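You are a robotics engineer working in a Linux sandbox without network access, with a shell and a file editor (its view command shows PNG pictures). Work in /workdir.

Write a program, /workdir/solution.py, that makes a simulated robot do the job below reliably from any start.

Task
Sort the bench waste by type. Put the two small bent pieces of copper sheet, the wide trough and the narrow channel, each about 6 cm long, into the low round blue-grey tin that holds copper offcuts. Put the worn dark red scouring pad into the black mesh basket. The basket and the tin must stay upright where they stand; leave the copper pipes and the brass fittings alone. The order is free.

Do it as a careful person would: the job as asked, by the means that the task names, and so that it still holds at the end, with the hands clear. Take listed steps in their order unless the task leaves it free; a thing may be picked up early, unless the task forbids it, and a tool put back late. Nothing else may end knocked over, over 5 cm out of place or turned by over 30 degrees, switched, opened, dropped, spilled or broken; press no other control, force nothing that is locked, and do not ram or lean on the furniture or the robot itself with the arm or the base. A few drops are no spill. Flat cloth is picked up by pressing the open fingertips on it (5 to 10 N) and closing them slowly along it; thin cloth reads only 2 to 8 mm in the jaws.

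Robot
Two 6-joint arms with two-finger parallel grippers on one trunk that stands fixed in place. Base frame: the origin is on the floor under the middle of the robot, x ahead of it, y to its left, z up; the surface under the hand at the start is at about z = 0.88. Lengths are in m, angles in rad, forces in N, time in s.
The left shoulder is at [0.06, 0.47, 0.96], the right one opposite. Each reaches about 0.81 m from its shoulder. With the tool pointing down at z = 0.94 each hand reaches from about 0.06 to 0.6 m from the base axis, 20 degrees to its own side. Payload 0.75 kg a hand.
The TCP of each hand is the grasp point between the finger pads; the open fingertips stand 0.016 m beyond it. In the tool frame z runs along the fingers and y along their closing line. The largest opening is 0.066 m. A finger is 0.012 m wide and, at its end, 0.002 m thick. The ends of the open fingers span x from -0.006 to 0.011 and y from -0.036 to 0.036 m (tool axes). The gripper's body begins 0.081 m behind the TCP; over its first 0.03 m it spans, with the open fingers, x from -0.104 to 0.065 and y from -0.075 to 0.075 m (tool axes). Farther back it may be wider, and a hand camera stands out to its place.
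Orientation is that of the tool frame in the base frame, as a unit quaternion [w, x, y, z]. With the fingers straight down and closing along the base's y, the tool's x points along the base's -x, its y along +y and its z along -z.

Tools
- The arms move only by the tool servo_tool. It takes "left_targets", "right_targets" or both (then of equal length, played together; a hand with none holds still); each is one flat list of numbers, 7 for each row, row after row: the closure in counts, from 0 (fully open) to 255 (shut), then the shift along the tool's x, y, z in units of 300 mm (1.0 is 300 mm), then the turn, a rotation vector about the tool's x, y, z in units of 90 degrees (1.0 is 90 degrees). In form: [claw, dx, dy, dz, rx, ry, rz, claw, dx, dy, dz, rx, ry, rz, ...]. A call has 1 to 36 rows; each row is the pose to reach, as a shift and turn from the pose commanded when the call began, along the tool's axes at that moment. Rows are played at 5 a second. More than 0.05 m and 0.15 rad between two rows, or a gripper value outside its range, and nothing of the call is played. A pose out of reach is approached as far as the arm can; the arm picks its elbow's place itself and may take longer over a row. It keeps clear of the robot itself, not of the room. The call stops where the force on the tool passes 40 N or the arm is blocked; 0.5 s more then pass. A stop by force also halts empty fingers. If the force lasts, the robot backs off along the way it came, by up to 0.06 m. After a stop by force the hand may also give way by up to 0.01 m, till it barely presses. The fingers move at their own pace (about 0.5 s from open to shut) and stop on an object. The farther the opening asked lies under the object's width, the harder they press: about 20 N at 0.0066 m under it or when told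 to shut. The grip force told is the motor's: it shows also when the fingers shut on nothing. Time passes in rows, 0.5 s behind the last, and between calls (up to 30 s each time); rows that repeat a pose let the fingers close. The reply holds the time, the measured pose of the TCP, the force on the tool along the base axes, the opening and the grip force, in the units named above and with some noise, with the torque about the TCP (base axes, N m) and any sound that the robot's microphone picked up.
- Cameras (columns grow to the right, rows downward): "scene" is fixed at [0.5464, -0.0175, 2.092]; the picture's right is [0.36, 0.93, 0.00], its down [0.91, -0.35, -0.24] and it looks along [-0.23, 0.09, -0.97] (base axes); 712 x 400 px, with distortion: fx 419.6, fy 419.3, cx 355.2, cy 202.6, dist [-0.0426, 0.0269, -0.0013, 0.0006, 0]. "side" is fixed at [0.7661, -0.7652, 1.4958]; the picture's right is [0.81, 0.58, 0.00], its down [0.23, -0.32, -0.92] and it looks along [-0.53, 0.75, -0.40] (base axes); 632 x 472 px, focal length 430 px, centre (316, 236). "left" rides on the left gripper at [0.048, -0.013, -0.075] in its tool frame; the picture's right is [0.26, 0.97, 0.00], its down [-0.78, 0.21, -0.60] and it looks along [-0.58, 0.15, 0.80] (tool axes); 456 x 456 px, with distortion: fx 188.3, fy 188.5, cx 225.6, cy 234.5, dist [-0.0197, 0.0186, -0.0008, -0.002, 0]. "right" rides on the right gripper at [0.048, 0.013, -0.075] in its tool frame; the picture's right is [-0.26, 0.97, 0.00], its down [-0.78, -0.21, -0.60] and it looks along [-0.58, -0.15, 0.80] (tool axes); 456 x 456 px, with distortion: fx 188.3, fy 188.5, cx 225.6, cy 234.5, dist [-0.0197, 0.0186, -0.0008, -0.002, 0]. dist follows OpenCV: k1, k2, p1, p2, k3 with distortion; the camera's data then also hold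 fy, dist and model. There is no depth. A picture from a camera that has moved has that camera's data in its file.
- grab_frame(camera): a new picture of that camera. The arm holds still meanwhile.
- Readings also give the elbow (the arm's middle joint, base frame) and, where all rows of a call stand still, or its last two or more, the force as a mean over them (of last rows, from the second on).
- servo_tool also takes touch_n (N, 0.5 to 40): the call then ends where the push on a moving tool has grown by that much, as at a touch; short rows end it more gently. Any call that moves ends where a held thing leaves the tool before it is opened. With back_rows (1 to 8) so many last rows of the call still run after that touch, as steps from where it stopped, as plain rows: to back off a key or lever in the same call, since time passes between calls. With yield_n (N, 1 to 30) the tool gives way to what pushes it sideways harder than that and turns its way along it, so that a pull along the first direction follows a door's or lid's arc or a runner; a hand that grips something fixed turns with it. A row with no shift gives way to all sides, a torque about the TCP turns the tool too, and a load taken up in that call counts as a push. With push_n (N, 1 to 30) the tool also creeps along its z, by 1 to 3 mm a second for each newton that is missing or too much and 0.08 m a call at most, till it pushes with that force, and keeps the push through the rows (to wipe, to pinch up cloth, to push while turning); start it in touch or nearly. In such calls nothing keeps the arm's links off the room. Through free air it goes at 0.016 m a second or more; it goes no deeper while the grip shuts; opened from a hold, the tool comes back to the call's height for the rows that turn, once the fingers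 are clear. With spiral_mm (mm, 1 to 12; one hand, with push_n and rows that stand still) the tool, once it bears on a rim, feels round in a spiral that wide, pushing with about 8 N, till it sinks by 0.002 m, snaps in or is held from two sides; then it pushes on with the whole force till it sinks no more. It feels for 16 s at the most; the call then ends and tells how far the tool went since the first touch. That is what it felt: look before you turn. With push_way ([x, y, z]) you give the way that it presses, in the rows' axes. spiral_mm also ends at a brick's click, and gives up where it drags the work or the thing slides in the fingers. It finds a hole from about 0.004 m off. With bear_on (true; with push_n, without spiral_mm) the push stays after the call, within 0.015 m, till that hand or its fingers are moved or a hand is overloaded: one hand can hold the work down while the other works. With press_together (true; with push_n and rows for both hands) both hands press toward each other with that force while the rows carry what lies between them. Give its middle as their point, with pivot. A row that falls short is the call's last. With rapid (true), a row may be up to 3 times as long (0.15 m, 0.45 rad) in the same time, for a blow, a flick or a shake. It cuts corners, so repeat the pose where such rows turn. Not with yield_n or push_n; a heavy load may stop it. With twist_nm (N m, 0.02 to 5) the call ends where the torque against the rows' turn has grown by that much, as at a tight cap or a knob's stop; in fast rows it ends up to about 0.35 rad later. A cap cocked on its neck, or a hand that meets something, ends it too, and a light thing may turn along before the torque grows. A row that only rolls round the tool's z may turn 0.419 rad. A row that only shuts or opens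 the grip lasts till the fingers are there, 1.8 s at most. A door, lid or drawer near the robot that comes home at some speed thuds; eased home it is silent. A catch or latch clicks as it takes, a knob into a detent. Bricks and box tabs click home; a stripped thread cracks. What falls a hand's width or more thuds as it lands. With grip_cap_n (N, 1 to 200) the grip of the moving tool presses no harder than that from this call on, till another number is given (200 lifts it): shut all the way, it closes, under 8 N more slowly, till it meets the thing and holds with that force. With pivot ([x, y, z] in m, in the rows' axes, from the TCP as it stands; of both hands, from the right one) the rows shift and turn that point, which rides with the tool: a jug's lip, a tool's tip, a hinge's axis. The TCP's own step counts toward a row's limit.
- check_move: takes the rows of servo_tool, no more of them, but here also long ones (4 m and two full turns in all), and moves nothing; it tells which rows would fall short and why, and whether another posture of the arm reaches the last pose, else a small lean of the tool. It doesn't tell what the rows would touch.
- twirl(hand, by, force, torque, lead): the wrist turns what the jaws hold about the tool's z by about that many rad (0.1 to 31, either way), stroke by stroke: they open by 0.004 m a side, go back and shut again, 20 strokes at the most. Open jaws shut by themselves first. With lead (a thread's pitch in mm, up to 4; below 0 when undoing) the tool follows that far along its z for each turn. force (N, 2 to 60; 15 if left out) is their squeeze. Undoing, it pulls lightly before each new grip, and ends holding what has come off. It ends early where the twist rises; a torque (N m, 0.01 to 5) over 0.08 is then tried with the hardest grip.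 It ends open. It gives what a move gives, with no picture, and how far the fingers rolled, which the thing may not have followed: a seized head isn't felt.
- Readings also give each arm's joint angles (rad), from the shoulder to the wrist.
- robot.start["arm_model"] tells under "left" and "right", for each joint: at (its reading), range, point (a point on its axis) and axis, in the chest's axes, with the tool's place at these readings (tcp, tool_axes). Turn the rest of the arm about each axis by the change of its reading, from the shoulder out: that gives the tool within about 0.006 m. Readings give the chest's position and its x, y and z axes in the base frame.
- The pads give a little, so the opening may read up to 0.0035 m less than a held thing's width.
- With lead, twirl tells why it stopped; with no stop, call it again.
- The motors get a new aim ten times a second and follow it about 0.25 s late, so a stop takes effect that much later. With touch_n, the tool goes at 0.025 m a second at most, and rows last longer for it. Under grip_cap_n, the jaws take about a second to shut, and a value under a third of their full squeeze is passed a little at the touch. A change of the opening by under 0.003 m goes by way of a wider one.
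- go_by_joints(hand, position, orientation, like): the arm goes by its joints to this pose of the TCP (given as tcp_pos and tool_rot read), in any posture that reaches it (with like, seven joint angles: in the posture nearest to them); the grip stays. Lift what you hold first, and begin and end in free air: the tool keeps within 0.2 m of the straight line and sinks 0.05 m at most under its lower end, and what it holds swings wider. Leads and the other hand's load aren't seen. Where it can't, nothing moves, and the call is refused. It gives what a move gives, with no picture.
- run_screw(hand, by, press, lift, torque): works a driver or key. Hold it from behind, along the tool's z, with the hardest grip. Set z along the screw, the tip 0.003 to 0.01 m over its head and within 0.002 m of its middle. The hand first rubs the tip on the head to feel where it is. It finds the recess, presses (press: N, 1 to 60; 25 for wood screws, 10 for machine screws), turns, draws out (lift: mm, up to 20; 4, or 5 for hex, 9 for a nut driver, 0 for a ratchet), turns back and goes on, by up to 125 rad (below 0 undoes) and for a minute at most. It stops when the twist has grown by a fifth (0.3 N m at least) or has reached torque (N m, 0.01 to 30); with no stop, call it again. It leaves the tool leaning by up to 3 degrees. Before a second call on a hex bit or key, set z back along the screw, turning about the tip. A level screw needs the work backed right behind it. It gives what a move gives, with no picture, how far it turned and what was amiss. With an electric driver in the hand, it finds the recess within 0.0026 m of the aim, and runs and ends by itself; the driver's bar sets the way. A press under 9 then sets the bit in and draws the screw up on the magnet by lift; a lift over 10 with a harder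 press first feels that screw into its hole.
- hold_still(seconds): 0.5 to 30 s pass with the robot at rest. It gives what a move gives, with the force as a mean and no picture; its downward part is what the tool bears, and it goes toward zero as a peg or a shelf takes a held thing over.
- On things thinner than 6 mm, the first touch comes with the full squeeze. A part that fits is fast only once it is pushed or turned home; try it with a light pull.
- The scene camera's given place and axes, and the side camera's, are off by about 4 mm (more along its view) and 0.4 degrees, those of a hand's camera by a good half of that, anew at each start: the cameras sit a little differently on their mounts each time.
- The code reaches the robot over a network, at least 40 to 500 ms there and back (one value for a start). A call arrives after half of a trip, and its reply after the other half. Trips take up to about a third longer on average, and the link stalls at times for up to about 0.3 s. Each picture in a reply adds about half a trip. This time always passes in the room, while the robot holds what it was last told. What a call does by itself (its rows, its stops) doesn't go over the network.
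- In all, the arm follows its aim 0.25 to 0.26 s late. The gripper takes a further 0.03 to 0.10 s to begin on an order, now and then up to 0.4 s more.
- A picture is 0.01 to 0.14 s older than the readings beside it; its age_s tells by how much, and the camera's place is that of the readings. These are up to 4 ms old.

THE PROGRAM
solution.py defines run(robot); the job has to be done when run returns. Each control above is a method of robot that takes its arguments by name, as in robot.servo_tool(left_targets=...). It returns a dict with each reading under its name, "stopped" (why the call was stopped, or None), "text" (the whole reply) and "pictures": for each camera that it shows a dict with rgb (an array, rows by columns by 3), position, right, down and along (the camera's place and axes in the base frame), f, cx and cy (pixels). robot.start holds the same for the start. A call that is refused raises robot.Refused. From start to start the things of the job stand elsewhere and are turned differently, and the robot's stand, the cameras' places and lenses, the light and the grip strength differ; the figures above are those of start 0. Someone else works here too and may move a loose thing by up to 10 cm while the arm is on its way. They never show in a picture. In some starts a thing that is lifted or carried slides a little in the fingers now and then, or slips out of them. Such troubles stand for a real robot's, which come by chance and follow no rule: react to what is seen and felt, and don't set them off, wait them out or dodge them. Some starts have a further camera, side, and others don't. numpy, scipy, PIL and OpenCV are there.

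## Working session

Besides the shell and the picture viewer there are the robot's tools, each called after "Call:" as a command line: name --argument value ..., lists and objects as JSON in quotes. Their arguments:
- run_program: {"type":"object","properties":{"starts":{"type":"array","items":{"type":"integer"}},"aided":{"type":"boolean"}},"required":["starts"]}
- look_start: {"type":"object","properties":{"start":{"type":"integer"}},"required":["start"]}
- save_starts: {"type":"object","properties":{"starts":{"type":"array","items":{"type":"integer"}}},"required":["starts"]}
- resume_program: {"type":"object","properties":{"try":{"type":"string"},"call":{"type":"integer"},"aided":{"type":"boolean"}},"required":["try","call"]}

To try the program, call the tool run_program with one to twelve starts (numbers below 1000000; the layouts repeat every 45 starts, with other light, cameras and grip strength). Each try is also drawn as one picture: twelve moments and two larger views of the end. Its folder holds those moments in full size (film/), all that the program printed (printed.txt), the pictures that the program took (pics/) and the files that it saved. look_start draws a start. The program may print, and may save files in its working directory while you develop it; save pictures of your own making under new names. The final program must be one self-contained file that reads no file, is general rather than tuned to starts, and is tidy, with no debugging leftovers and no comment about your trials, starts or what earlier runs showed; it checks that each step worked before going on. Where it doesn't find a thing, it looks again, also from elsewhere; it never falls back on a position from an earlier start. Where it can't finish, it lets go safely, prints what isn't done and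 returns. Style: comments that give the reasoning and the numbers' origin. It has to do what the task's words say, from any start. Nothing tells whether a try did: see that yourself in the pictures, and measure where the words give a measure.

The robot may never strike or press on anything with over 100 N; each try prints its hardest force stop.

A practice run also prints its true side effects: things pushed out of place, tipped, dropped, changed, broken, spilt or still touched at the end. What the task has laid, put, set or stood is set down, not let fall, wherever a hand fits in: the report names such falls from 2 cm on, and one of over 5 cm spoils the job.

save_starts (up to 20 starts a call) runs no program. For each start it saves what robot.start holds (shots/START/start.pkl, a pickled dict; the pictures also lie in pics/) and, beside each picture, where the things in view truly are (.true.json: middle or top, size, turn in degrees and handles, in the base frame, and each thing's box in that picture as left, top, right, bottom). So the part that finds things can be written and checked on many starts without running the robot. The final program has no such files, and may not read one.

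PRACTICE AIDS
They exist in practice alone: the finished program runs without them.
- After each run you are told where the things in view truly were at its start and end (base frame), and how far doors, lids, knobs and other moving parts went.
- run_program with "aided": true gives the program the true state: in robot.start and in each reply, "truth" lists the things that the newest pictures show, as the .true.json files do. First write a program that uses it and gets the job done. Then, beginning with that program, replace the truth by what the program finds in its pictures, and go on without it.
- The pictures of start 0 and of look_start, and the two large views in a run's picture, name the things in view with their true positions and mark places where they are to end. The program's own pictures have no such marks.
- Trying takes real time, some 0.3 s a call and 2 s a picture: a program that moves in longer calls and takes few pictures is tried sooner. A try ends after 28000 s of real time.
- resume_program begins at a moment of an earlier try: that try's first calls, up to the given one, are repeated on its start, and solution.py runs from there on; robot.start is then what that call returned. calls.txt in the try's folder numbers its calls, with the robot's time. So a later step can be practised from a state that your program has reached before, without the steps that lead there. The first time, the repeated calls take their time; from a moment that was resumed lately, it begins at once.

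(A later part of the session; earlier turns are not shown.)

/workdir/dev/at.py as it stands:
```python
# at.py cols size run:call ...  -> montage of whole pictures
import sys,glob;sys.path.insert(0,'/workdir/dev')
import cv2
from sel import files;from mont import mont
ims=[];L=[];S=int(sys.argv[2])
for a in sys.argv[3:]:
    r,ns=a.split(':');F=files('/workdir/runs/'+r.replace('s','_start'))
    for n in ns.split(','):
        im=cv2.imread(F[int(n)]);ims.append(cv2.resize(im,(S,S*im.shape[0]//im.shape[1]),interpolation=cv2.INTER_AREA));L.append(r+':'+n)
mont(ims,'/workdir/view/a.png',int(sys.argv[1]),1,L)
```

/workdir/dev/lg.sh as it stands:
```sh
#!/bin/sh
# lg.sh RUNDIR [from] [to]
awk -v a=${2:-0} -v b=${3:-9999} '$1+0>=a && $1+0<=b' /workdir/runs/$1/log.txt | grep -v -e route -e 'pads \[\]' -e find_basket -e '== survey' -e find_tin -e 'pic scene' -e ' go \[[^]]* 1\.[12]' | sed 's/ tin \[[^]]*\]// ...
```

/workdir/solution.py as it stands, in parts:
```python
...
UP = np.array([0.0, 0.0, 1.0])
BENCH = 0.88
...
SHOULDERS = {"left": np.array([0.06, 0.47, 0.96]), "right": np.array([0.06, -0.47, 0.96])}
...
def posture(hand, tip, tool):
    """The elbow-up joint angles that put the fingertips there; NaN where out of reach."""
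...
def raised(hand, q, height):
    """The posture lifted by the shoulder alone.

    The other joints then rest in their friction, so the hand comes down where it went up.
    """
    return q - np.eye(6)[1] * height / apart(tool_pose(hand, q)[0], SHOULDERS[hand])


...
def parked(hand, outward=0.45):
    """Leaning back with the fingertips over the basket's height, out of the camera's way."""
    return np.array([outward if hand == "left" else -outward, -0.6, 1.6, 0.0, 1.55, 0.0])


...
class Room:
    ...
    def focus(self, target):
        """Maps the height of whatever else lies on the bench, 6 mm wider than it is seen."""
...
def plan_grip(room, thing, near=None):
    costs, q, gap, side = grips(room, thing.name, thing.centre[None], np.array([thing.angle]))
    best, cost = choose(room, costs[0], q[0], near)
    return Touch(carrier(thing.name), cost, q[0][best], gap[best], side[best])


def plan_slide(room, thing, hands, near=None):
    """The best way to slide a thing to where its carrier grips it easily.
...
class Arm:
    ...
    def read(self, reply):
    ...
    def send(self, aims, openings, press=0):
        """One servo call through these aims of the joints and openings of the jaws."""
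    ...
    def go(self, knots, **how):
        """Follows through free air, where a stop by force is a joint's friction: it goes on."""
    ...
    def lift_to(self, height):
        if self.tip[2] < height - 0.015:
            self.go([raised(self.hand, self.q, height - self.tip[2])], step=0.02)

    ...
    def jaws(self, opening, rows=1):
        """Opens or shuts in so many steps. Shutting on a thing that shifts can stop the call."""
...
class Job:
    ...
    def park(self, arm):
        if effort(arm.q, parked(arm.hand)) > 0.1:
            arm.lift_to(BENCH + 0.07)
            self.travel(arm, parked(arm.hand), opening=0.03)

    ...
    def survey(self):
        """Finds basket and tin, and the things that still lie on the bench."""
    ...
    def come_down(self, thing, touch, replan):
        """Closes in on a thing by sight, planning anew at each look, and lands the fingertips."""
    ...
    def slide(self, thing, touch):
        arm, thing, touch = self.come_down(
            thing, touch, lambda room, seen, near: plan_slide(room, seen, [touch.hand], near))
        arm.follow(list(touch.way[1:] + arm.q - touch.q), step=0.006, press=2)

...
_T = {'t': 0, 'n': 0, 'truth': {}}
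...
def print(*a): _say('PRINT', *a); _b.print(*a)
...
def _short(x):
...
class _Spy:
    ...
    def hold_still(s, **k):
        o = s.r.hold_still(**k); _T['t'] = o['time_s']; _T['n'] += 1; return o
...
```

```bash
cd /workdir; sh dev/lg.sh 048_start232 118 165; sed -n 68,85p runs/048_start232/calls.txt | cut -c1-200; cat dev/x_regrip.py dev/x_slow.py; ls dev/exp
```

```text
120.1 tin_differs True 
120.1 pieces [channel(0.5550 -0.1300 a100 s0.85), channel(0.5375 -0.1225 a30 s0.17)] 
120.1 plan_grip Touch(right c0.07 tilt37 hd90 d0.550 gap0.054) 
120.1 == carry channel(0.5550 -0.1300 a100 s1.00) Touch(right c0.07 tilt37 hd90 d0.550 gap0.054)
127.0 r go [ 0.569 -0.163 0.966] err [ 6. -3. -3.] F [-18. -8. -2.] g 0.0538 
127.0 pic right call 69 trough [0.253, -0.239, 0.894] channel [0.556, -0.131, 0.884]
127.0 pieces [channel(0.5520 -0.1165 a90 s0.96), channel(0.5685 -0.1420 a155 s0.24)] 
127.0 plan_grip Touch(right c0.06 tilt37 hd90 d0.552 gap0.051) 
129.7 r go [ 0.557 -0.111 0.919] err [ 2. -2. 1.] F [-8. -4. 3.] g 0.0507 
129.7 pic right call 71 trough [0.253, -0.239, 0.894] channel [0.556, -0.131, 0.884]
129.7 pieces [channel(0.5550 -0.1195 a90 s0.90), channel(0.5715 -0.1480 a160 s0.24)] 
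129.7 plan_grip Touch(right c0.07 tilt37 hd90 d0.555 gap0.051) 
132.3 r go [ 0.551 -0.109 0.895] err [-5. 2. -2.] F [-19. -7. 0.] g 0.0507 
136.5 r land [ 0.552 -0.109 0.893] low 0.872 894.6 893.4 893.3 893.1 893.2 F [-19. -9. 1.]
138.0 r go [ 0.554 -0.123 0.907] err [-1. -2. 1.] F [-9. -4. 2.] g 0.0504 
144.5 r land [ 0.553 -0.125 0.893] low 0.881 906.6 901.1 897.5 893.6 893.3 893.2 893.1 F [-18. -8. 1.]
146.7 r jaws [ 0.554 -0.125 0.893] F [-8. -5. 4.] g 0.0133 29.3
148.2 STOP call 85 stopped in row 4 (right hand): the held thing left the tool
148.2 r go [ 0.555 -0.123 0.918] err [ -3. -0. -36.] F [-13. -5. 1.] g 0.0001 
148.2 PRINT Carrying the channel: stopped in row 4 (right hand): the held thing left the tool
149.7 r go [ 0.556 -0.124 0.96 ] err [ 0. -1. 5.] F [12. 5. -4.] g 0.0001 
149.7 pic right call 87 trough [0.253, -0.239, 0.894] channel [0.558, -0.13, 0.884]
149.7 in_hand [False, -0.018] 
151.2 r go [ 0.558 -0.122 0.979] err [ 1. -1. 2.] F [ 1. 1. -7.] g 0.0001 
153.3 r go [ 0.552 -0.119 0.898] err [-2. 2. -8.] F [-4. -3. 6.] g 0.0001 
155.1 r jaws [ 0.551 -0.119 0.894] F [-7. -5. 3.] g 0.0509 0.1
155.1 PRINT Looking again: the channel was not delivered.
156.8 r go [ 0.554 -0.118 0.949] err [-1. -1. 0.] F [ 3. 2. -7.] g 0.0509 
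163.4 pieces [channel(0.5650 -0.1275 a100 s0.81), channel(0.5500 -0.1325 a150 s0.19)] 
163.4 plan_grip Touch(right c0.21 tilt37 hd80 d0.541 gap0.057) 
163.4 == carry channel(0.5650 -0.1275 a100 s1.00) Touch(right c0.21 tilt37 hd80 d0.541 gap0.057)
68 127.0 s servo_tool
69 127.4 s grab_frame
70 129.7 s servo_tool
71 130.0 s grab_frame
72 132.3 s servo_tool
73 133.3 s servo_tool
74 134.4 s servo_tool
75 135.5 s servo_tool
76 136.5 s servo_tool
77 138.0 s servo_tool
78 139.1 s servo_tool
79 140.2 s servo_tool
80 141.3 s servo_tool
81 142.4 s servo_tool
82 143.4 s servo_tool
83 144.5 s servo_tool
84 146.7 s servo_tool
85 148.2 s servo_tool

_sv=_Spy.servo_tool
def _sv2(s,**k):
    if _T.get('cap'): k['grip_cap_n']=_T.pop('cap')
    return _sv(s,**k)
_Spy.servo_tool=_sv2
def _work(self):
    for arm in self.arms.values():
        arm.go([posture(arm.hand, arm.tip + 0.045 * UP, arm.tool), parked(arm.hand)])
    n=0
    for r in range(20):
        try:
            for arm in self.arms.values(): self.park(arm)
            self.survey()
            thing=sorted([t for t in self.room.things if t.name=='channel'],key=lambda t:-t.score)[0]
            self.tried.clear();self.room.focus(thing);g=plan_grip(self.room,thing)
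            if g.cost>0.3:
                s=plan_slide(self.room,thing,list(SHOULDERS))
                if s.cost<g.cost: self.slide(thing,s);continue
            for k in range(8):
                arm,thing,g=self.come_down(thing,g,plan_grip);self.tried.clear()
                cap=[200,10][n%2];re=n//2%2;_T['cap']=cap
                z0=arm.tip[2];arm.jaws(0.0,rows=4);g0=arm.gap;z1=arm.tip[2]
                if re:
                    arm.jaws(arm.gap+0.006);arm.land(arm.tip[2]-0.008);arm.jaws(0.0,rows=2)
                g1=arm.gap;z2=arm.tip[2];n+=1;f=_T['o']['right_grip_force']
                try:
                    arm.lift_to(BENCH+0.05);q=arm.q.copy();g2=arm.gap
                    arm.go([q-[0.15,0,0,0,0,0],q])
                except Setback: g2=0
                print('regrip' if re else 'plain ',cap,f,_short(g)[18:30],'gap %.1f %.1f %.1f %.1f'%tuple(1000*np.array([g0,g1,g2,arm.gap])),'ok' if arm.gap>0.01 else 'LOST')
                try: arm.go([raised(arm.hand,g.q,0.006)],step=0.015);arm.jaws(g.gap,rows=2)
                except Setback: pass
                arm.lift_to(BENCH+0.07)
                if n>=20: return
        except (Setback,IndexError) as e: print('sb',e)
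Job.work=_work

_sv=_Spy.servo_tool
def _sv2(s,**k):
    if _T.get('cap'): k['grip_cap_n']=_T.pop('cap')
    return _sv(s,**k)
_Spy.servo_tool=_sv2
def _work(self):
    for arm in self.arms.values():
        arm.go([posture(arm.hand, arm.tip + 0.045 * UP, arm.tool), parked(arm.hand)])
    n=0
    for r in range(20):
        try:
            for arm in self.arms.values(): self.park(arm)
            self.survey()
            thing=sorted([t for t in self.room.things if t.name=='channel'],key=lambda t:-t.score)[0]
            self.tried.clear();self.room.focus(thing);g=plan_grip(self.room,thing)
            if g.cost>0.3:
                s=plan_slide(self.room,thing,list(SHOULDERS))
                if s.cost<g.cost: self.slide(thing,s);continue
            for k in range(8):
                arm,thing,g=self.come_down(thing,g,plan_grip);self.tried.clear()
                arm.jaws(0.0,rows=4);g0=arm.gap;n+=1;z0=arm.tip[2];tr=[]
                def peek():
                    o=self.robot.r.grab_frame(camera='right');_T['n']+=1
                    t=[t for t in o['truth'] if 'channel' in t['name']]
                    tr.append('%.0f:%.1f/%s'%(1000*(arm.tip[2]-z0),1000*arm.gap,'%.0f,t%d'%(1000*t[0]['centre'][2]-884,t[0]['tilt']) if t else '-'))
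                try:
                    peek()
                    aim=arm.aim.copy();aim[1]=arm.q[1]+arm.leads(arm.q)[0][1]
                    for h in np.arange(-0.008,0.03,0.003):
                        arm.send([raised(arm.hand,aim,h)],[0.0]);peek()
                        if arm.tip[2]>z0+0.008: break
                    arm.lift_to(BENCH+0.05);peek()
                except Setback: peek()
                print(_short(g)[18:30],*tr,'ok' if arm.gap>0.01 else 'LOST')
                try: arm.go([raised(arm.hand,g.q,0.006)],step=0.015);arm.jaws(g.gap,rows=2)
                except Setback: pass
                arm.lift_to(BENCH+0.07)
                if n>=10: return
        except (Setback,IndexError) as e: print('sb',e)
Job.work=_work
mk.sh
padx.py
regrip.py
t1.py
t2.py
t3.py
t4.py
v.py
```

```bash
cd /workdir; python3 dev/at.py 3 456 048s232:71,98,125; cat runs/048_start232/pics/*right.true.json 2>/dev/null | head -c 1500; ls runs/048_start232/pics | head -20
```

```text
000_left.json
000_left.png
000_right.json
000_right.png
000_scene.json
000_scene.png
000_side.json
000_side.png
004_scene.json
004_scene.png
005_scene.json
005_scene.png
007_scene.json
007_scene.png
009_scene.json
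009_scene.png
011_left.json
011_left.png
014_left.json
014_left.png
```

View /workdir/view/a.png

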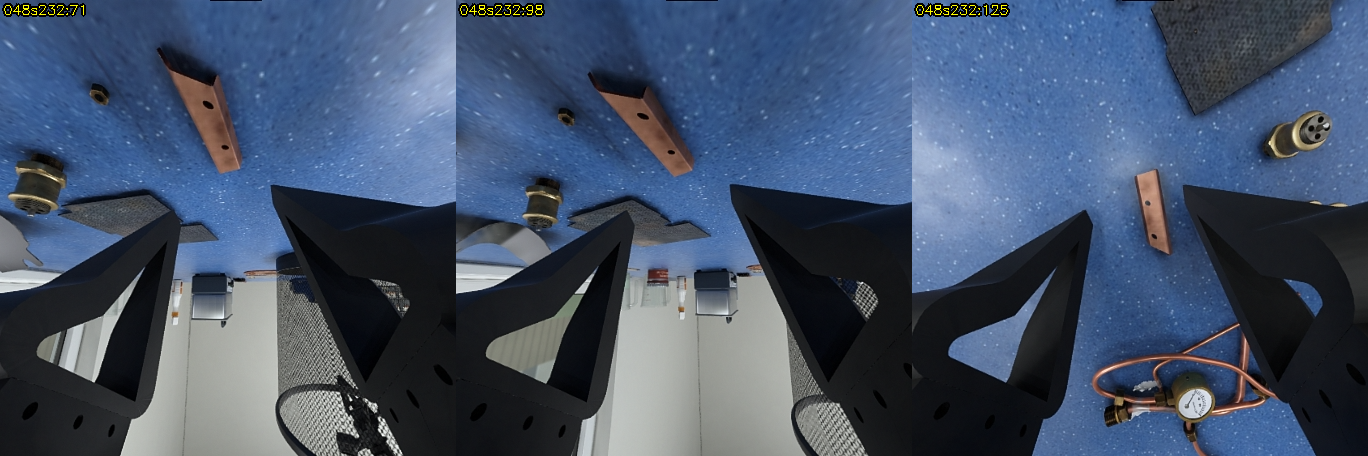

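```bash
cd /workdir/dev; cp -r src /tmp/src_v7; cat build.sh; cat > x_press.py <<'EOF'

_sv=_Spy.servo_tool
def _sv2(s,**k):
    if _T.get('cap'): k['grip_cap_n']=_T.pop('cap')
    return _sv(s,**k)
_Spy.servo_tool=_sv2
def _variant(self,arm,v):
    _T['cap']=8 if v=='cap' else 200
    if v in('plain','cap'): arm.jaws(0.0,rows=4)
    elif v=='lean':      # aim 12 mm under the bench while shutting
        arm.send([raised(arm.hand,arm.aim,-0.012)],[arm.opening]); arm.jaws(0.0,rows=4)
    elif v=='two':       # nearly shut, then lean, then shut
        arm.jaws(0.024,rows=2); arm.send([raised(arm.hand,arm.aim,-0.012)],[arm.opening]); arm.jaws(0.0,rows=3)
    elif v=='push':
        o=list(np.linspace(arm.gap,0.022,5)[1:])+[0.022]*4+[0.015,0.008,0,0]
        try: arm.send([arm.aim]*len(o),o,press=5)
        except Stopped: arm.jaws(0.0)
        arm.aim=arm.q.copy()
VARS=['plain','lean','two','push','cap']
def _work(self):
    for arm in self.arms.values():
        arm.go([posture(arm.hand, arm.tip + 0.045 * UP, arm.tool), parked(arm.hand)])
    n=0
    for r in range(20):
        try:
            for arm in self.arms.values(): self.park(arm)
            self.survey()
            thing=sorted([t for t in self.room.things if t.name=='channel'],key=lambda t:-t.score)[0]
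            self.tried.clear();self.room.focus(thing);g=plan_grip(self.room,thing)
            if g.cost>0.3:
                s=plan_slide(self.room,thing,list(SHOULDERS))
                if s.cost<g.cost: self.slide(thing,s);continue
            for k in range(10):
                arm,thing,g=self.come_down(thing,g,plan_grip);self.tried.clear()
                v=VARS[n%len(VARS)];n+=1
                z0=arm.tip[2];_variant(self,arm,v);g0=arm.gap;z1=arm.tip[2];f=_T['o']['right_grip_force']
                try:
                    arm.lift_to(BENCH+0.05);q=arm.q.copy();g2=arm.gap
                    arm.go([q-[0.15,0,0,0,0,0],q])
                except Setback: g2=0
                print('%-5s'%v,f,_short(g)[18:30],'z %.1f %.1f gap %.1f %.1f %.1f'%tuple(1000*np.array([z0-.88,z1-.88,g0,g2,arm.gap])),'ok' if arm.gap>0.01 else 'LOST')
                try: arm.go([raised(arm.hand,g.q,0.006)],step=0.015);arm.jaws(g.gap,rows=2)
                except Setback: pass
                arm.lift_to(BENCH+0.07)
                if n>=15: return
        except (Setback,IndexError) as e: print('sb',e)
Job.work=_work
EOF
sh build.sh; cat x_press.py >> ../solution.py
```

```text
cd /workdir/dev/src; cat [a-g]_*.py > ../main.py; cat ../main.py z_debug.py > /workdir/solution.py; python3 -m py_compile /workdir/solution.py && wc -l ../main.py
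1286 ../main.py
```

Call:
run_program --starts '[232,97,75]' --aided true

```text
start 232: the program ran to its end; ended at 686 s after 361 calls; force stops 0; side effects: valve tipped; valve was pushed out of place; picture: runs/049_start232/film.png
truly, at the start (base frame, m): copper trough middle [0.526, -0.034, 0.884], turned 5.0 degrees; scrap tin middle [0.252, -0.241, 0.903], turned 126.0 degrees; copper channel middle [0.556, -0.131, 0.884], turned 84.0 degrees; scouring pad middle [0.399, -0.067, 0.886]; waste paper basket middle [0.381, 0.228, 1.025], turned 28.0 degrees; wire brush middle [0.26, 0.57, 0.9], turned -88.0 degrees; copper boiler plate middle [0.499, 0.51, 0.883], turned -90.0 degrees; pipe offcut middle [0.238, -0.251, 0.887], turned 126.0 degrees; pipe offcut middle [0.251, -0.241, 0.887], turned 126.0 degrees; pipe offcut middle [0.265, -0.231, 0.887], turned 126.0 degrees; union nut on the bent pipe middle [0.525, -0.314, 0.885], turned -90.0 degrees; steel parts tray middle [0.54, -0.61, 0.891], turned 0.0 degrees; steel cab side middle [0.497, 0.68, 0.881], turned -90.0 degrees; timer dial middle [0.621, 0.536, 0.918], turned to 0.0 degrees (shut 0.0, open 120.0); bent copper pipe middle [0.56, -0.333, 0.887], turned -90.0 degrees; pressure gauge middle [0.552, -0.267, 0.89], turned -89.0 degrees
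truly, at the end (base frame, m): copper trough middle [0.526, -0.034, 0.884], turned 5.0 degrees; scrap tin middle [0.252, -0.241, 0.903], turned 126.0 degrees; copper channel middle [0.639, -0.114, 0.884], turned 121.0 degrees; scouring pad middle [0.399, -0.067, 0.886]; waste paper basket middle [0.381, 0.228, 1.025], turned 28.0 degrees; safety valve middle [0.688, -0.111, 0.89], turned -111.0 degrees; valve adjuster middle [0.658, -0.17, 0.909], turned to -0.0 degrees (shut -180.0, open 180.0); small brass nut middle [0.595, -0.151, 0.882], turned -90.0 degrees; valve adjuster middle [0.702, -0.117, 0.889], turned to 0.0 degrees (shut -180.0, open 180.0); safety valve middle [0.658, -0.17, 0.894], turned -90.0 degrees; tread plate middle [0.651, -0.007, 0.883], turned -90.0 degrees; copper washer middle [0.67, -0.252, 0.881], turned -90.0 degrees; thin copper pipe middle [0.57, -0.251, 0.882], turned -90.0 degrees; copper washer middle [0.688, -0.253, 0.881], turned -90.0 degrees; copper washer middle [0.711, -0.254, 0.881], turned -90.0 degrees; thick copper pipe middle [0.544, -0.245, 0.887], turned -90.0 degrees
truly, parts that move: timer dial turns from 0 (shut) to 120 (open) degrees: 0 at the start, 0 to 0 on the way, 0 at the end; vice jaw slides from 0 (shut) to 80 (open) mm: 0 at the start, 0 to 0 on the way, 0 at the end; pump lever turns from 0 (shut) to 30 (open) degrees: -0 at the start, -0 to -0 on the way, -0 at the end; valve adjuster turns from -180 (shut) to 180 (open) degrees: -0 at the start, -0 to -0 on the way, -0 at the end; valve adjuster turns from -180 (shut) to 180 (open) degrees: 0 at the start, 0 to 0 on the way, 0 at the end; valve spindle slides from 0 (shut) to 2 (open) mm: -0 at the start, -0 to -0 on the way, -0 at the end; valve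 adjuster turns from -180 (shut) to 180 (open) degrees: -0 at the start, -0 to -0 on the way, 0 at the end
plain 27.6 tilt37 hd90  z 12.7 11.6 gap 14.3 0.0 0.0 LOST
lean  27.2 tilt37 hd-26 z 13.7 11.9 gap 14.4 14.5 14.1 ok
two   27.3 tilt37 hd85  z 12.7 11.2 gap 14.7 0.0 0.0 LOST
push  26.8 tilt37 hd85  z 12.5 11.2 gap 14.5 14.3 14.3 ok
cap   5.2 tilt37 hd85  z 12.6 11.1 gap 15.1 15.2 14.8 ok
plain 25.4 tilt37 hd85  z 12.3 11.0 gap 14.7 14.6 14.6 ok
lean  27.1 tilt37 hd85  z 12.3 10.8 gap 14.5 14.2 14.2 ok
two   27.0 tilt37 hd80  z 12.1 10.3 gap 14.1 0.0 0.2 LOST
sb no channel where it was seen
sb no channel where it was seen
sb no channel where it was seen
sb no channel where it was seen
sb no channel where it was seen
sb no channel where it was seen
sb no channel where it was seen
sb no channel where it was seen
sb no channel where it was seen
sb no channel where it was seen
sb no channel where it was seen
sb no channel where it was seen
sb no channel where it was seen
sb no channel where it was seen
sb no channel where it was seen
sb no channel where it was seen
sb no channel where it was seen
sb no channel where it was seen
sb no channel where it was seen
sb no channel where it was seen
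Not done: the pad still lies on the bench; the trough still lies on the bench; the channel still lies on the bench.

start 97: the program ran to its end; ended at 422 s after 351 calls; force stops 1, the hardest at 40 N; side effects: none; picture: runs/049_start97/film.png
truly, at the start (base frame, m): copper trough middle [0.526, -0.034, 0.884], turned 5.0 degrees; scrap tin middle [0.252, -0.241, 0.903], turned 126.0 degrees; copper channel middle [0.556, -0.131, 0.884], turned 84.0 degrees; scouring pad middle [0.399, -0.067, 0.886]; waste paper basket middle [0.381, 0.228, 1.025], turned 28.0 degrees; wire brush middle [0.26, 0.57, 0.9], turned -88.0 degrees; copper boiler plate middle [0.499, 0.51, 0.883], turned -90.0 degrees; pipe offcut middle [0.238, -0.251, 0.887], turned 126.0 degrees; pipe offcut middle [0.251, -0.241, 0.887], turned 126.0 degrees; pipe offcut middle [0.265, -0.231, 0.887], turned 126.0 degrees; union nut on the bent pipe middle [0.525, -0.314, 0.885], turned -90.0 degrees; steel parts tray middle [0.54, -0.61, 0.891], turned 0.0 degrees; union nut on the gauge pipe middle [0.483, -0.256, 0.886], turned -89.0 degrees; steel cab side middle [0.497, 0.68, 0.881], turned -90.0 degrees; timer dial middle [0.621, 0.536, 0.918], turned to 0.0 degrees (shut 0.0, open 120.0); bent copper pipe middle [0.56, -0.333, 0.887], turned -90.0 degrees
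truly, at the end (base frame, m): copper trough middle [0.526, -0.034, 0.884], turned 5.0 degrees; scrap tin middle [0.252, -0.241, 0.903], turned 126.0 degrees; copper channel middle [0.625, -0.066, 0.889], turned 20.0 degrees; scouring pad middle [0.399, -0.067, 0.886]; waste paper basket middle [0.381, 0.228, 1.025], turned 28.0 degrees; valve adjuster middle [0.656, -0.12, 0.909], turned to 0.0 degrees (shut -180.0, open 180.0); valve spindle middle [0.656, -0.12, 0.907], slid to -0.0 (shut 0.0, open 0.002); safety valve middle [0.656, -0.12, 0.894], turned -90.0 degrees; tread plate middle [0.654, -0.003, 0.883], turned -89.0 degrees; valve adjuster middle [0.658, -0.17, 0.909], turned to -0.0 degrees (shut -180.0, open 180.0); safety valve middle [0.658, -0.17, 0.894], turned -90.0 degrees; thin copper pipe middle [0.57, -0.251, 0.882], turned -90.0 degrees; copper washer middle [0.67, -0.252, 0.881], turned -90.0 degrees; copper washer middle [0.688, -0.253, 0.881], turned -90.0 degrees; thick copper pipe middle [0.544, -0.245, 0.887], turned -90.0 degrees; copper washer middle [0.711, -0.254, 0.881], turned -90.0 degrees
truly, parts that move: timer dial turns from 0 (shut) to 120 (open) degrees: 0 at the start, 0 to 0 on the way, 0 at the end; vice jaw slides from 0 (shut) to 80 (open) mm: 0 at the start, 0 to 0 on the way, 0 at the end; pump lever turns from 0 (shut) to 30 (open) degrees: -0 at the start, -0 to -0 on the way, -0 at the end; valve adjuster turns from -180 (shut) to 180 (open) degrees: -0 at the start, -0 to -0 on the way, -0 at the end; valve adjuster turns from -180 (shut) to 180 (open) degrees: 0 at the start, 0 to 0 on the way, 0 at the end; valve spindle slides from 0 (shut) to 2 (open) mm: -0 at the start, -0 to -0 on the way, -0 at the end
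plain 30.5 tilt37 hd90  z 12.7 13.3 gap 13.4 0.0 0.1 LOST
lean  33.4 tilt37 hd85  z 13.0 12.6 gap 13.7 0.0 0.1 LOST
two   30.4 tilt37 hd85  z 12.7 10.9 gap 14.5 14.4 14.4 ok
push  29.8 tilt37 hd85  z 12.2 11.0 gap 14.9 14.9 14.9 ok
cap   6.4 tilt37 hd85  z 12.7 11.6 gap 14.6 0.0 0.0 LOST
plain 32.8 tilt37 hd85  z 12.2 12.0 gap 13.7 0.0 0.2 LOST
lean  31.6 tilt37 hd75  z 11.3 9.6 gap 14.4 14.3 14.2 ok
two   31.2 tilt37 hd75  z 11.4 9.7 gap 14.6 14.5 14.5 ok
push  31.5 tilt37 hd65  z 10.1 8.5 gap 14.2 14.2 14.2 ok
cap   5.1 tilt37 hd65  z 10.1 8.3 gap 15.2 15.2 14.5 ok
plain 33.5 tilt37 hd65  z 10.1 10.1 gap 13.2 0.0 0.2 LOST
lean  30.9 tilt37 hd60  z 9.5 7.3 gap 14.4 14.3 13.7 ok
two   31.4 tilt37 hd60  z 9.3 7.1 gap 14.3 0.0 0.1 LOST
push  25.8 tilt50 hd-10 z 2.9 -0.0 gap 0.2 0.2 0.2 LOST
cap   8.4 tilt50 hd-0  z 7.9 6.4 gap 15.8 15.8 15.8 ok
Not done: the pad still lies on the bench; the channel still lies on the bench; the trough still lies on the bench.

start 75: the program ran to its end; ended at 374 s after 289 calls; force stops 0; side effects: none; picture: runs/049_start75/film.png
truly, at the start (base frame, m): copper trough middle [0.549, -0.136, 0.884], turned -104.0 degrees; scrap tin middle [0.431, -0.302, 0.903], turned -93.0 degrees; copper channel middle [0.55, -0.202, 0.884], turned -167.0 degrees; scouring pad middle [0.405, -0.173, 0.886]; waste paper basket middle [0.426, 0.092, 1.025], turned -144.0 degrees; wire brush middle [0.31, 0.47, 0.9], turned -88.0 degrees; pipe offcut middle [0.415, -0.302, 0.887], turned -93.0 degrees; pipe offcut middle [0.431, -0.302, 0.887], turned -93.0 degrees; pipe offcut middle [0.448, -0.303, 0.887], turned -93.0 degrees; copper boiler plate middle [0.549, 0.41, 0.883], turned -90.0 degrees; union nut on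 the gauge pipe middle [0.533, -0.356, 0.886], turned -89.0 degrees; steel cab side middle [0.547, 0.58, 0.881], turned -90.0 degrees; vice jaw middle [0.264, 0.8, 0.948], slid to 0.0 (shut 0.0, open 0.08); pressure gauge middle [0.602, -0.367, 0.89], turned -89.0 degrees; thick copper pipe middle [0.594, -0.345, 0.887], turned -90.0 degrees; bent copper pipe middle [0.61, -0.433, 0.887], turned -90.0 degrees
truly, at the end (base frame, m): copper trough middle [0.549, -0.136, 0.884], turned -104.0 degrees; scrap tin middle [0.431, -0.302, 0.903], turned -93.0 degrees; copper channel middle [0.516, -0.259, 0.884], turned -131.0 degrees; scouring pad middle [0.405, -0.173, 0.886]; waste paper basket middle [0.426, 0.092, 1.025], turned -144.0 degrees; pipe offcut middle [0.448, -0.303, 0.887], turned -93.0 degrees; pipe offcut middle [0.431, -0.302, 0.887], turned -93.0 degrees; union nut on the gauge pipe middle [0.533, -0.356, 0.886], turned -90.0 degrees; pipe offcut middle [0.415, -0.302, 0.887], turned -93.0 degrees; thin copper pipe middle [0.62, -0.351, 0.882], turned -90.0 degrees; thick copper pipe middle [0.594, -0.345, 0.887], turned -90.0 degrees; pressure gauge middle [0.602, -0.367, 0.89], turned -89.0 degrees; small brass nut middle [0.645, -0.251, 0.882], turned -90.0 degrees; union nut on the bent pipe middle [0.575, -0.414, 0.885], turned -90.0 degrees; bent copper pipe middle [0.61, -0.433, 0.887], turned -90.0 degrees; valve adjuster middle [0.708, -0.27, 0.909], turned to -0.0 degrees (shut -180.0, open 180.0)
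truly, parts that move: vice jaw slides from 0 (shut) to 80 (open) mm: 0 at the start, 0 to 0 on the way, 0 at the end; vice screw bar turns from 0 (shut) to 200 (open) degrees: 0 at the start, 0 to 0 on the way, 0 at the end; valve adjuster turns from -180 (shut) to 180 (open) degrees: 0 at the start, 0 to 0 on the way, 0 at the end; valve adjuster turns from -180 (shut) to 180 (open) degrees: -0 at the start, -0 to -0 on the way, -0 at the end; valve adjuster turns from -180 (shut) to 180 (open) degrees: -0 at the start, -0 to -0 on the way, -0 at the end
plain 32.7 tilt12 hd30  z -0.6 -1.3 gap 14.7 14.1 14.1 ok
sb no channel where it was seen
lean  33.1 tilt0 hd25 d z 0.7 -0.3 gap 15.1 14.5 14.3 ok
two   30.2 tilt0 hd25 d z 0.7 -0.2 gap 14.9 0.0 0.0 LOST
push  32.9 tilt0 hd75 d z -0.2 -0.5 gap 15.1 15.1 15.1 ok
cap   7.6 tilt0 hd70 d z -0.3 -0.4 gap 15.9 15.9 15.3 ok
plain 33.0 tilt0 hd70 d z -0.3 -0.3 gap 15.2 15.4 15.2 ok
lean  33.0 tilt0 hd65 d z -0.4 -0.6 gap 15.0 15.3 15.2 ok
two   30.1 tilt0 hd60 d z -0.3 -0.4 gap 15.4 16.0 15.0 ok
push  32.9 tilt0 hd60 d z -0.4 -0.4 gap 15.0 15.0 15.0 ok
cap   7.9 tilt0 hd60 d z -0.4 -0.6 gap 16.0 16.0 16.0 ok
plain 33.6 tilt0 hd55 d z -0.1 -0.4 gap 15.2 15.1 15.1 ok
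lean  32.9 tilt0 hd50 d z -0.2 -0.3 gap 14.8 14.8 14.8 ok
two   26.8 tilt0 hd45 d z 0.2 -0.2 gap 15.1 15.1 15.1 ok
push  32.8 tilt0 hd45 d z 0.3 -0.4 gap 15.1 15.1 14.2 ok
cap   8.2 tilt0 hd40 d z 0.1 -0.3 gap 15.8 15.8 15.8 ok
Not done: the pad still lies on the bench; the trough still lies on the bench; the channel still lies on the bench.
```

```bash
cd /workdir; sh dev/lg.sh 049_start232 0 9999 | grep -n -e PRINT -e 'pic right' -e STOP -e TEXT | sed -n 20,60p
```

```text
118:193.8 PRINT plain 25.4 tilt37 hd85 z 12.3 11.0 gap 14.7 14.6 14.6 ok
123:200.2 pic right call 144 trough [0.526, -0.034, 0.884] channel [0.548, -0.106, 0.884]
127:203.1 pic right call 146 trough [0.526, -0.034, 0.884] channel [0.548, -0.106, 0.884]
138:225.8 PRINT lean 27.1 tilt37 hd85 z 12.3 10.8 gap 14.5 14.2 14.2 ok
143:231.3 pic right call 167 trough [0.526, -0.034, 0.884] channel [0.546, -0.102, 0.884]
147:234.3 pic right call 169 trough [0.526, -0.034, 0.884] channel [0.546, -0.102, 0.884]
158:259.6 STOP call 187 stopped in row 6 (right hand): the held thing left the tool
160:259.6 PRINT two 27.0 tilt37 hd80 z 12.1 10.3 gap 14.1 0.0 0.2 LOST
165:265.5 pic right call 192 trough [0.526, -0.034, 0.884] channel [0.639, -0.114, 0.884]
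167:265.5 PRINT sb no channel where it was seen
174:280.6 pic right call 197 trough [0.526, -0.034, 0.884] channel [0.639, -0.114, 0.884]
178:284.0 pic right call 199 trough [0.526, -0.034, 0.884] channel [0.639, -0.114, 0.884]
180:284.0 PRINT sb no channel where it was seen
188:303.1 pic right call 206 trough [0.526, -0.034, 0.884] channel [0.639, -0.114, 0.884]
192:306.7 pic right call 208 trough [0.526, -0.034, 0.884] channel [0.639, -0.114, 0.884]
194:306.7 PRINT sb no channel where it was seen
202:325.8 pic right call 215 trough [0.526, -0.034, 0.884] channel [0.639, -0.114, 0.884]
206:329.1 pic right call 217 trough [0.526, -0.034, 0.884] channel [0.639, -0.114, 0.884]
208:329.1 PRINT sb no channel where it was seen
216:348.1 pic right call 224 trough [0.526, -0.034, 0.884] channel [0.639, -0.114, 0.884]
220:351.2 pic right call 226 trough [0.526, -0.034, 0.884] channel [0.639, -0.114, 0.884]
222:351.2 PRINT sb no channel where it was seen
230:370.1 pic right call 233 trough [0.526, -0.034, 0.884] channel [0.639, -0.114, 0.884]
234:373.5 pic right call 235 trough [0.526, -0.034, 0.884] channel [0.639, -0.114, 0.884]
236:373.5 PRINT sb no channel where it was seen
244:392.1 pic right call 242 trough [0.526, -0.034, 0.884] channel [0.639, -0.114, 0.884]
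248:395.3 pic right call 244 trough [0.526, -0.034, 0.884] channel [0.639, -0.114, 0.884]
250:395.3 PRINT sb no channel where it was seen
258:414.2 pic right call 251 trough [0.526, -0.034, 0.884] channel [0.639, -0.114, 0.884]
262:417.6 pic right call 253 trough [0.526, -0.034, 0.884] channel [0.639, -0.114, 0.884]
264:417.6 PRINT sb no channel where it was seen
272:436.7 pic right call 260 trough [0.526, -0.034, 0.884] channel [0.639, -0.114, 0.884]
276:439.9 pic right call 262 trough [0.526, -0.034, 0.884] channel [0.639, -0.114, 0.884]
278:439.9 PRINT sb no channel where it was seen
286:459.0 pic right call 269 trough [0.526, -0.034, 0.884] channel [0.639, -0.114, 0.884]
290:462.5 pic right call 271 trough [0.526, -0.034, 0.884] channel [0.639, -0.114, 0.884]
292:462.5 PRINT sb no channel where it was seen
300:481.3 pic right call 278 trough [0.526, -0.034, 0.884] channel [0.639, -0.114, 0.884]
304:484.5 pic right call 280 trough [0.526, -0.034, 0.884] channel [0.639, -0.114, 0.884]
306:484.5 PRINT sb no channel where it was seen
314:503.8 pic right call 287 trough [0.526, -0.034, 0.884] channel [0.639, -0.114, 0.884]
```

```bash
cd /workdir; sh dev/lg.sh 049_start232 255 310; python3 dev/at.py 3 456 049s232:192,197,199
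```

```text
255.6 r jaws [ 0.546 -0.097 0.89 ] F [-7. -4. 8.] g 0.0141 27.0
257.1 r go [ 0.549 -0.097 0.927] err [ 0. -1. -3.] F [ 8. 5. -7.] g 0.014 
259.6 STOP call 187 stopped in row 6 (right hand): the held thing left the tool
259.6 r go [ 0.547 -0.097 0.932] err [-1. 0. 6.] F [-13. -5. -3.] g 0.0002 
259.6 PRINT two 27.0 tilt37 hd80 z 12.1 10.3 gap 14.1 0.0 0.2 LOST
261.0 r go [ 0.549 -0.093 0.91 ] err [ 2. 1. 12.] F [-18. -10. -1.] g 0.0002 
262.8 r jaws [ 0.55 -0.091 0.911] F [2. 0. 4.] g 0.0512 0.0
264.2 r go [ 0.552 -0.091 0.952] err [-0. -1. 2.] F [18. 10. -0.] g 0.0512 
265.5 r go [ 0.545 -0.129 0.977] err [-0. 0. -1.] F [20. 11. 0.] g 0.0512 
265.5 pic right call 192 trough [0.526, -0.034, 0.884] channel [0.639, -0.114, 0.884]
265.5 pieces [channel(0.5355 -0.0535 a145 s0.10), trough(0.5715 -0.1240 a65 s0.00)] 
265.5 PRINT sb no channel where it was seen
271.8 pieces [trough(0.5275 -0.0325 a70 s0.91), channel(0.6375 -0.1150 a110 s0.60)] 
271.8 pads [pad(0.3975 -0.0650 a176 s0.85)] 
271.8 plan_grip Touch(right c1.27 tilt50 hd70 d0.568 gap0.066) 
271.8 plan_slide Touch(right c0.35 tilt50 hd7 d0.556 gap0.003 by [-0.15 -0.05]) 
271.8 == slide channel(0.6375 -0.1150 a110 s1.00) Touch(right c0.35 tilt50 hd7 d0.556 gap0.003 by [-0.15 -0.05])
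280.6 r go [ 0.597 -0.112 0.971] err [ 4. -2. -1.] F [-16. -14. -3.] g 0.0448 
280.6 pic right call 197 trough [0.526, -0.034, 0.884] channel [0.639, -0.114, 0.884]
280.6 pieces [channel(0.6315 -0.1195 a95 s0.76), channel(0.6765 -0.1165 a145 s0.28)] 
280.6 plan_slide Touch(right c0.33 tilt50 hd7 d0.549 gap0.003 by [-0.1 -0.05]) 
284.0 r go [ 0.651 -0.112 0.915] err [-1. -1. -5.] F [3. 1. 5.] g 0.0448 
284.0 pic right call 199 trough [0.526, -0.034, 0.884] channel [0.639, -0.114, 0.884]
284.0 pieces [channel(0.6405 -0.1210 a95 s0.20), channel(0.6450 -0.1570 a105 s0.16)] 
284.0 PRINT sb no channel where it was seen
286.7 r go [ 0.652 -0.113 0.955] err [-1. -1. 5.] F [15. 12. -4.] g 0.0448 
294.2 pieces [trough(0.5275 -0.0325 a70 s0.91), channel(0.6375 -0.1150 a110 s0.58)] 
294.2 pads [pad(0.3975 -0.0650 a176 s0.85)] 
294.2 plan_grip Touch(right c1.27 tilt50 hd70 d0.568 gap0.066) 
294.2 plan_slide Touch(right c0.35 tilt50 hd7 d0.556 gap0.003 by [-0.15 -0.05]) 
294.2 == slide channel(0.6375 -0.1150 a110 s1.00) Touch(right c0.35 tilt50 hd7 d0.556 gap0.003 by [-0.15 -0.05])
303.1 r go [ 0.595 -0.114 0.971] err [ 2. -3. -2.] F [-16. -13. -2.] g 0.0448 
303.1 pic right call 206 trough [0.526, -0.034, 0.884] channel [0.639, -0.114, 0.884]
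303.1 pieces [channel(0.6315 -0.1195 a95 s0.76), channel(0.6765 -0.1165 a145 s0.28)] 
303.1 plan_slide Touch(right c0.33 tilt50 hd7 d0.549 gap0.003 by [-0.1 -0.05]) 
306.7 r go [ 0.649 -0.11 0.914] err [-3. 1. -6.] F [2. 1. 6.] g 0.0448 
306.7 pic right call 208 trough [0.526, -0.034, 0.884] channel [0.639, -0.114, 0.884]
306.7 pieces [channel(0.6405 -0.1195 a95 s0.19), channel(0.6450 -0.1570 a100 s0.17)] 
306.7 PRINT sb no channel where it was seen
309.5 r go [ 0.65 -0.108 0.955] err [-1. 2. 5.] F [12. 10. -6.] g 0.0448 
```

View /workdir/view/a.png

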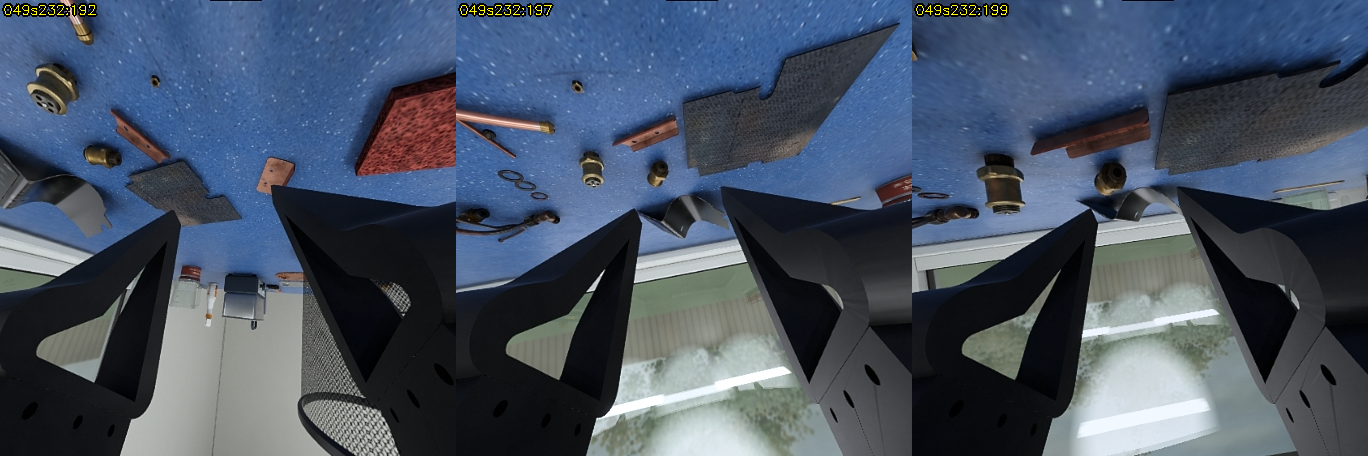

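```bash
cd /workdir/dev; python3 - <<'EOF'
s=open('x_press.py').read()
s=s.replace("_T['cap']=8 if v=='cap' else 200","_T['cap']={'cap':8,'push8':8,'push14':14}.get(v,200)")
s=s.replace("elif v=='push':","elif v.startswith('push'):")
s=s.replace("        arm.aim=arm.q.copy()\n","        arm.aim=arm.q.copy()\n        arm.jaws(0.0)\n")
s=s.replace("VARS=['plain','lean','two','push','cap']","VARS=['push8','push','push14']")
s=s.replace("arm.go([q-[0.15,0,0,0,0,0],q])","arm.go([q-[0.15,0,0,0,0,0],q]);self.robot.hold_still(seconds=4);arm.jaws(0.0)")
s=s.replace("if n>=15","if n>=12")
open('x_press.py','w').write(s)
EOF
sh build.sh; cat x_press.py >> ../solution.py
```

```text
1286 ../main.py
```

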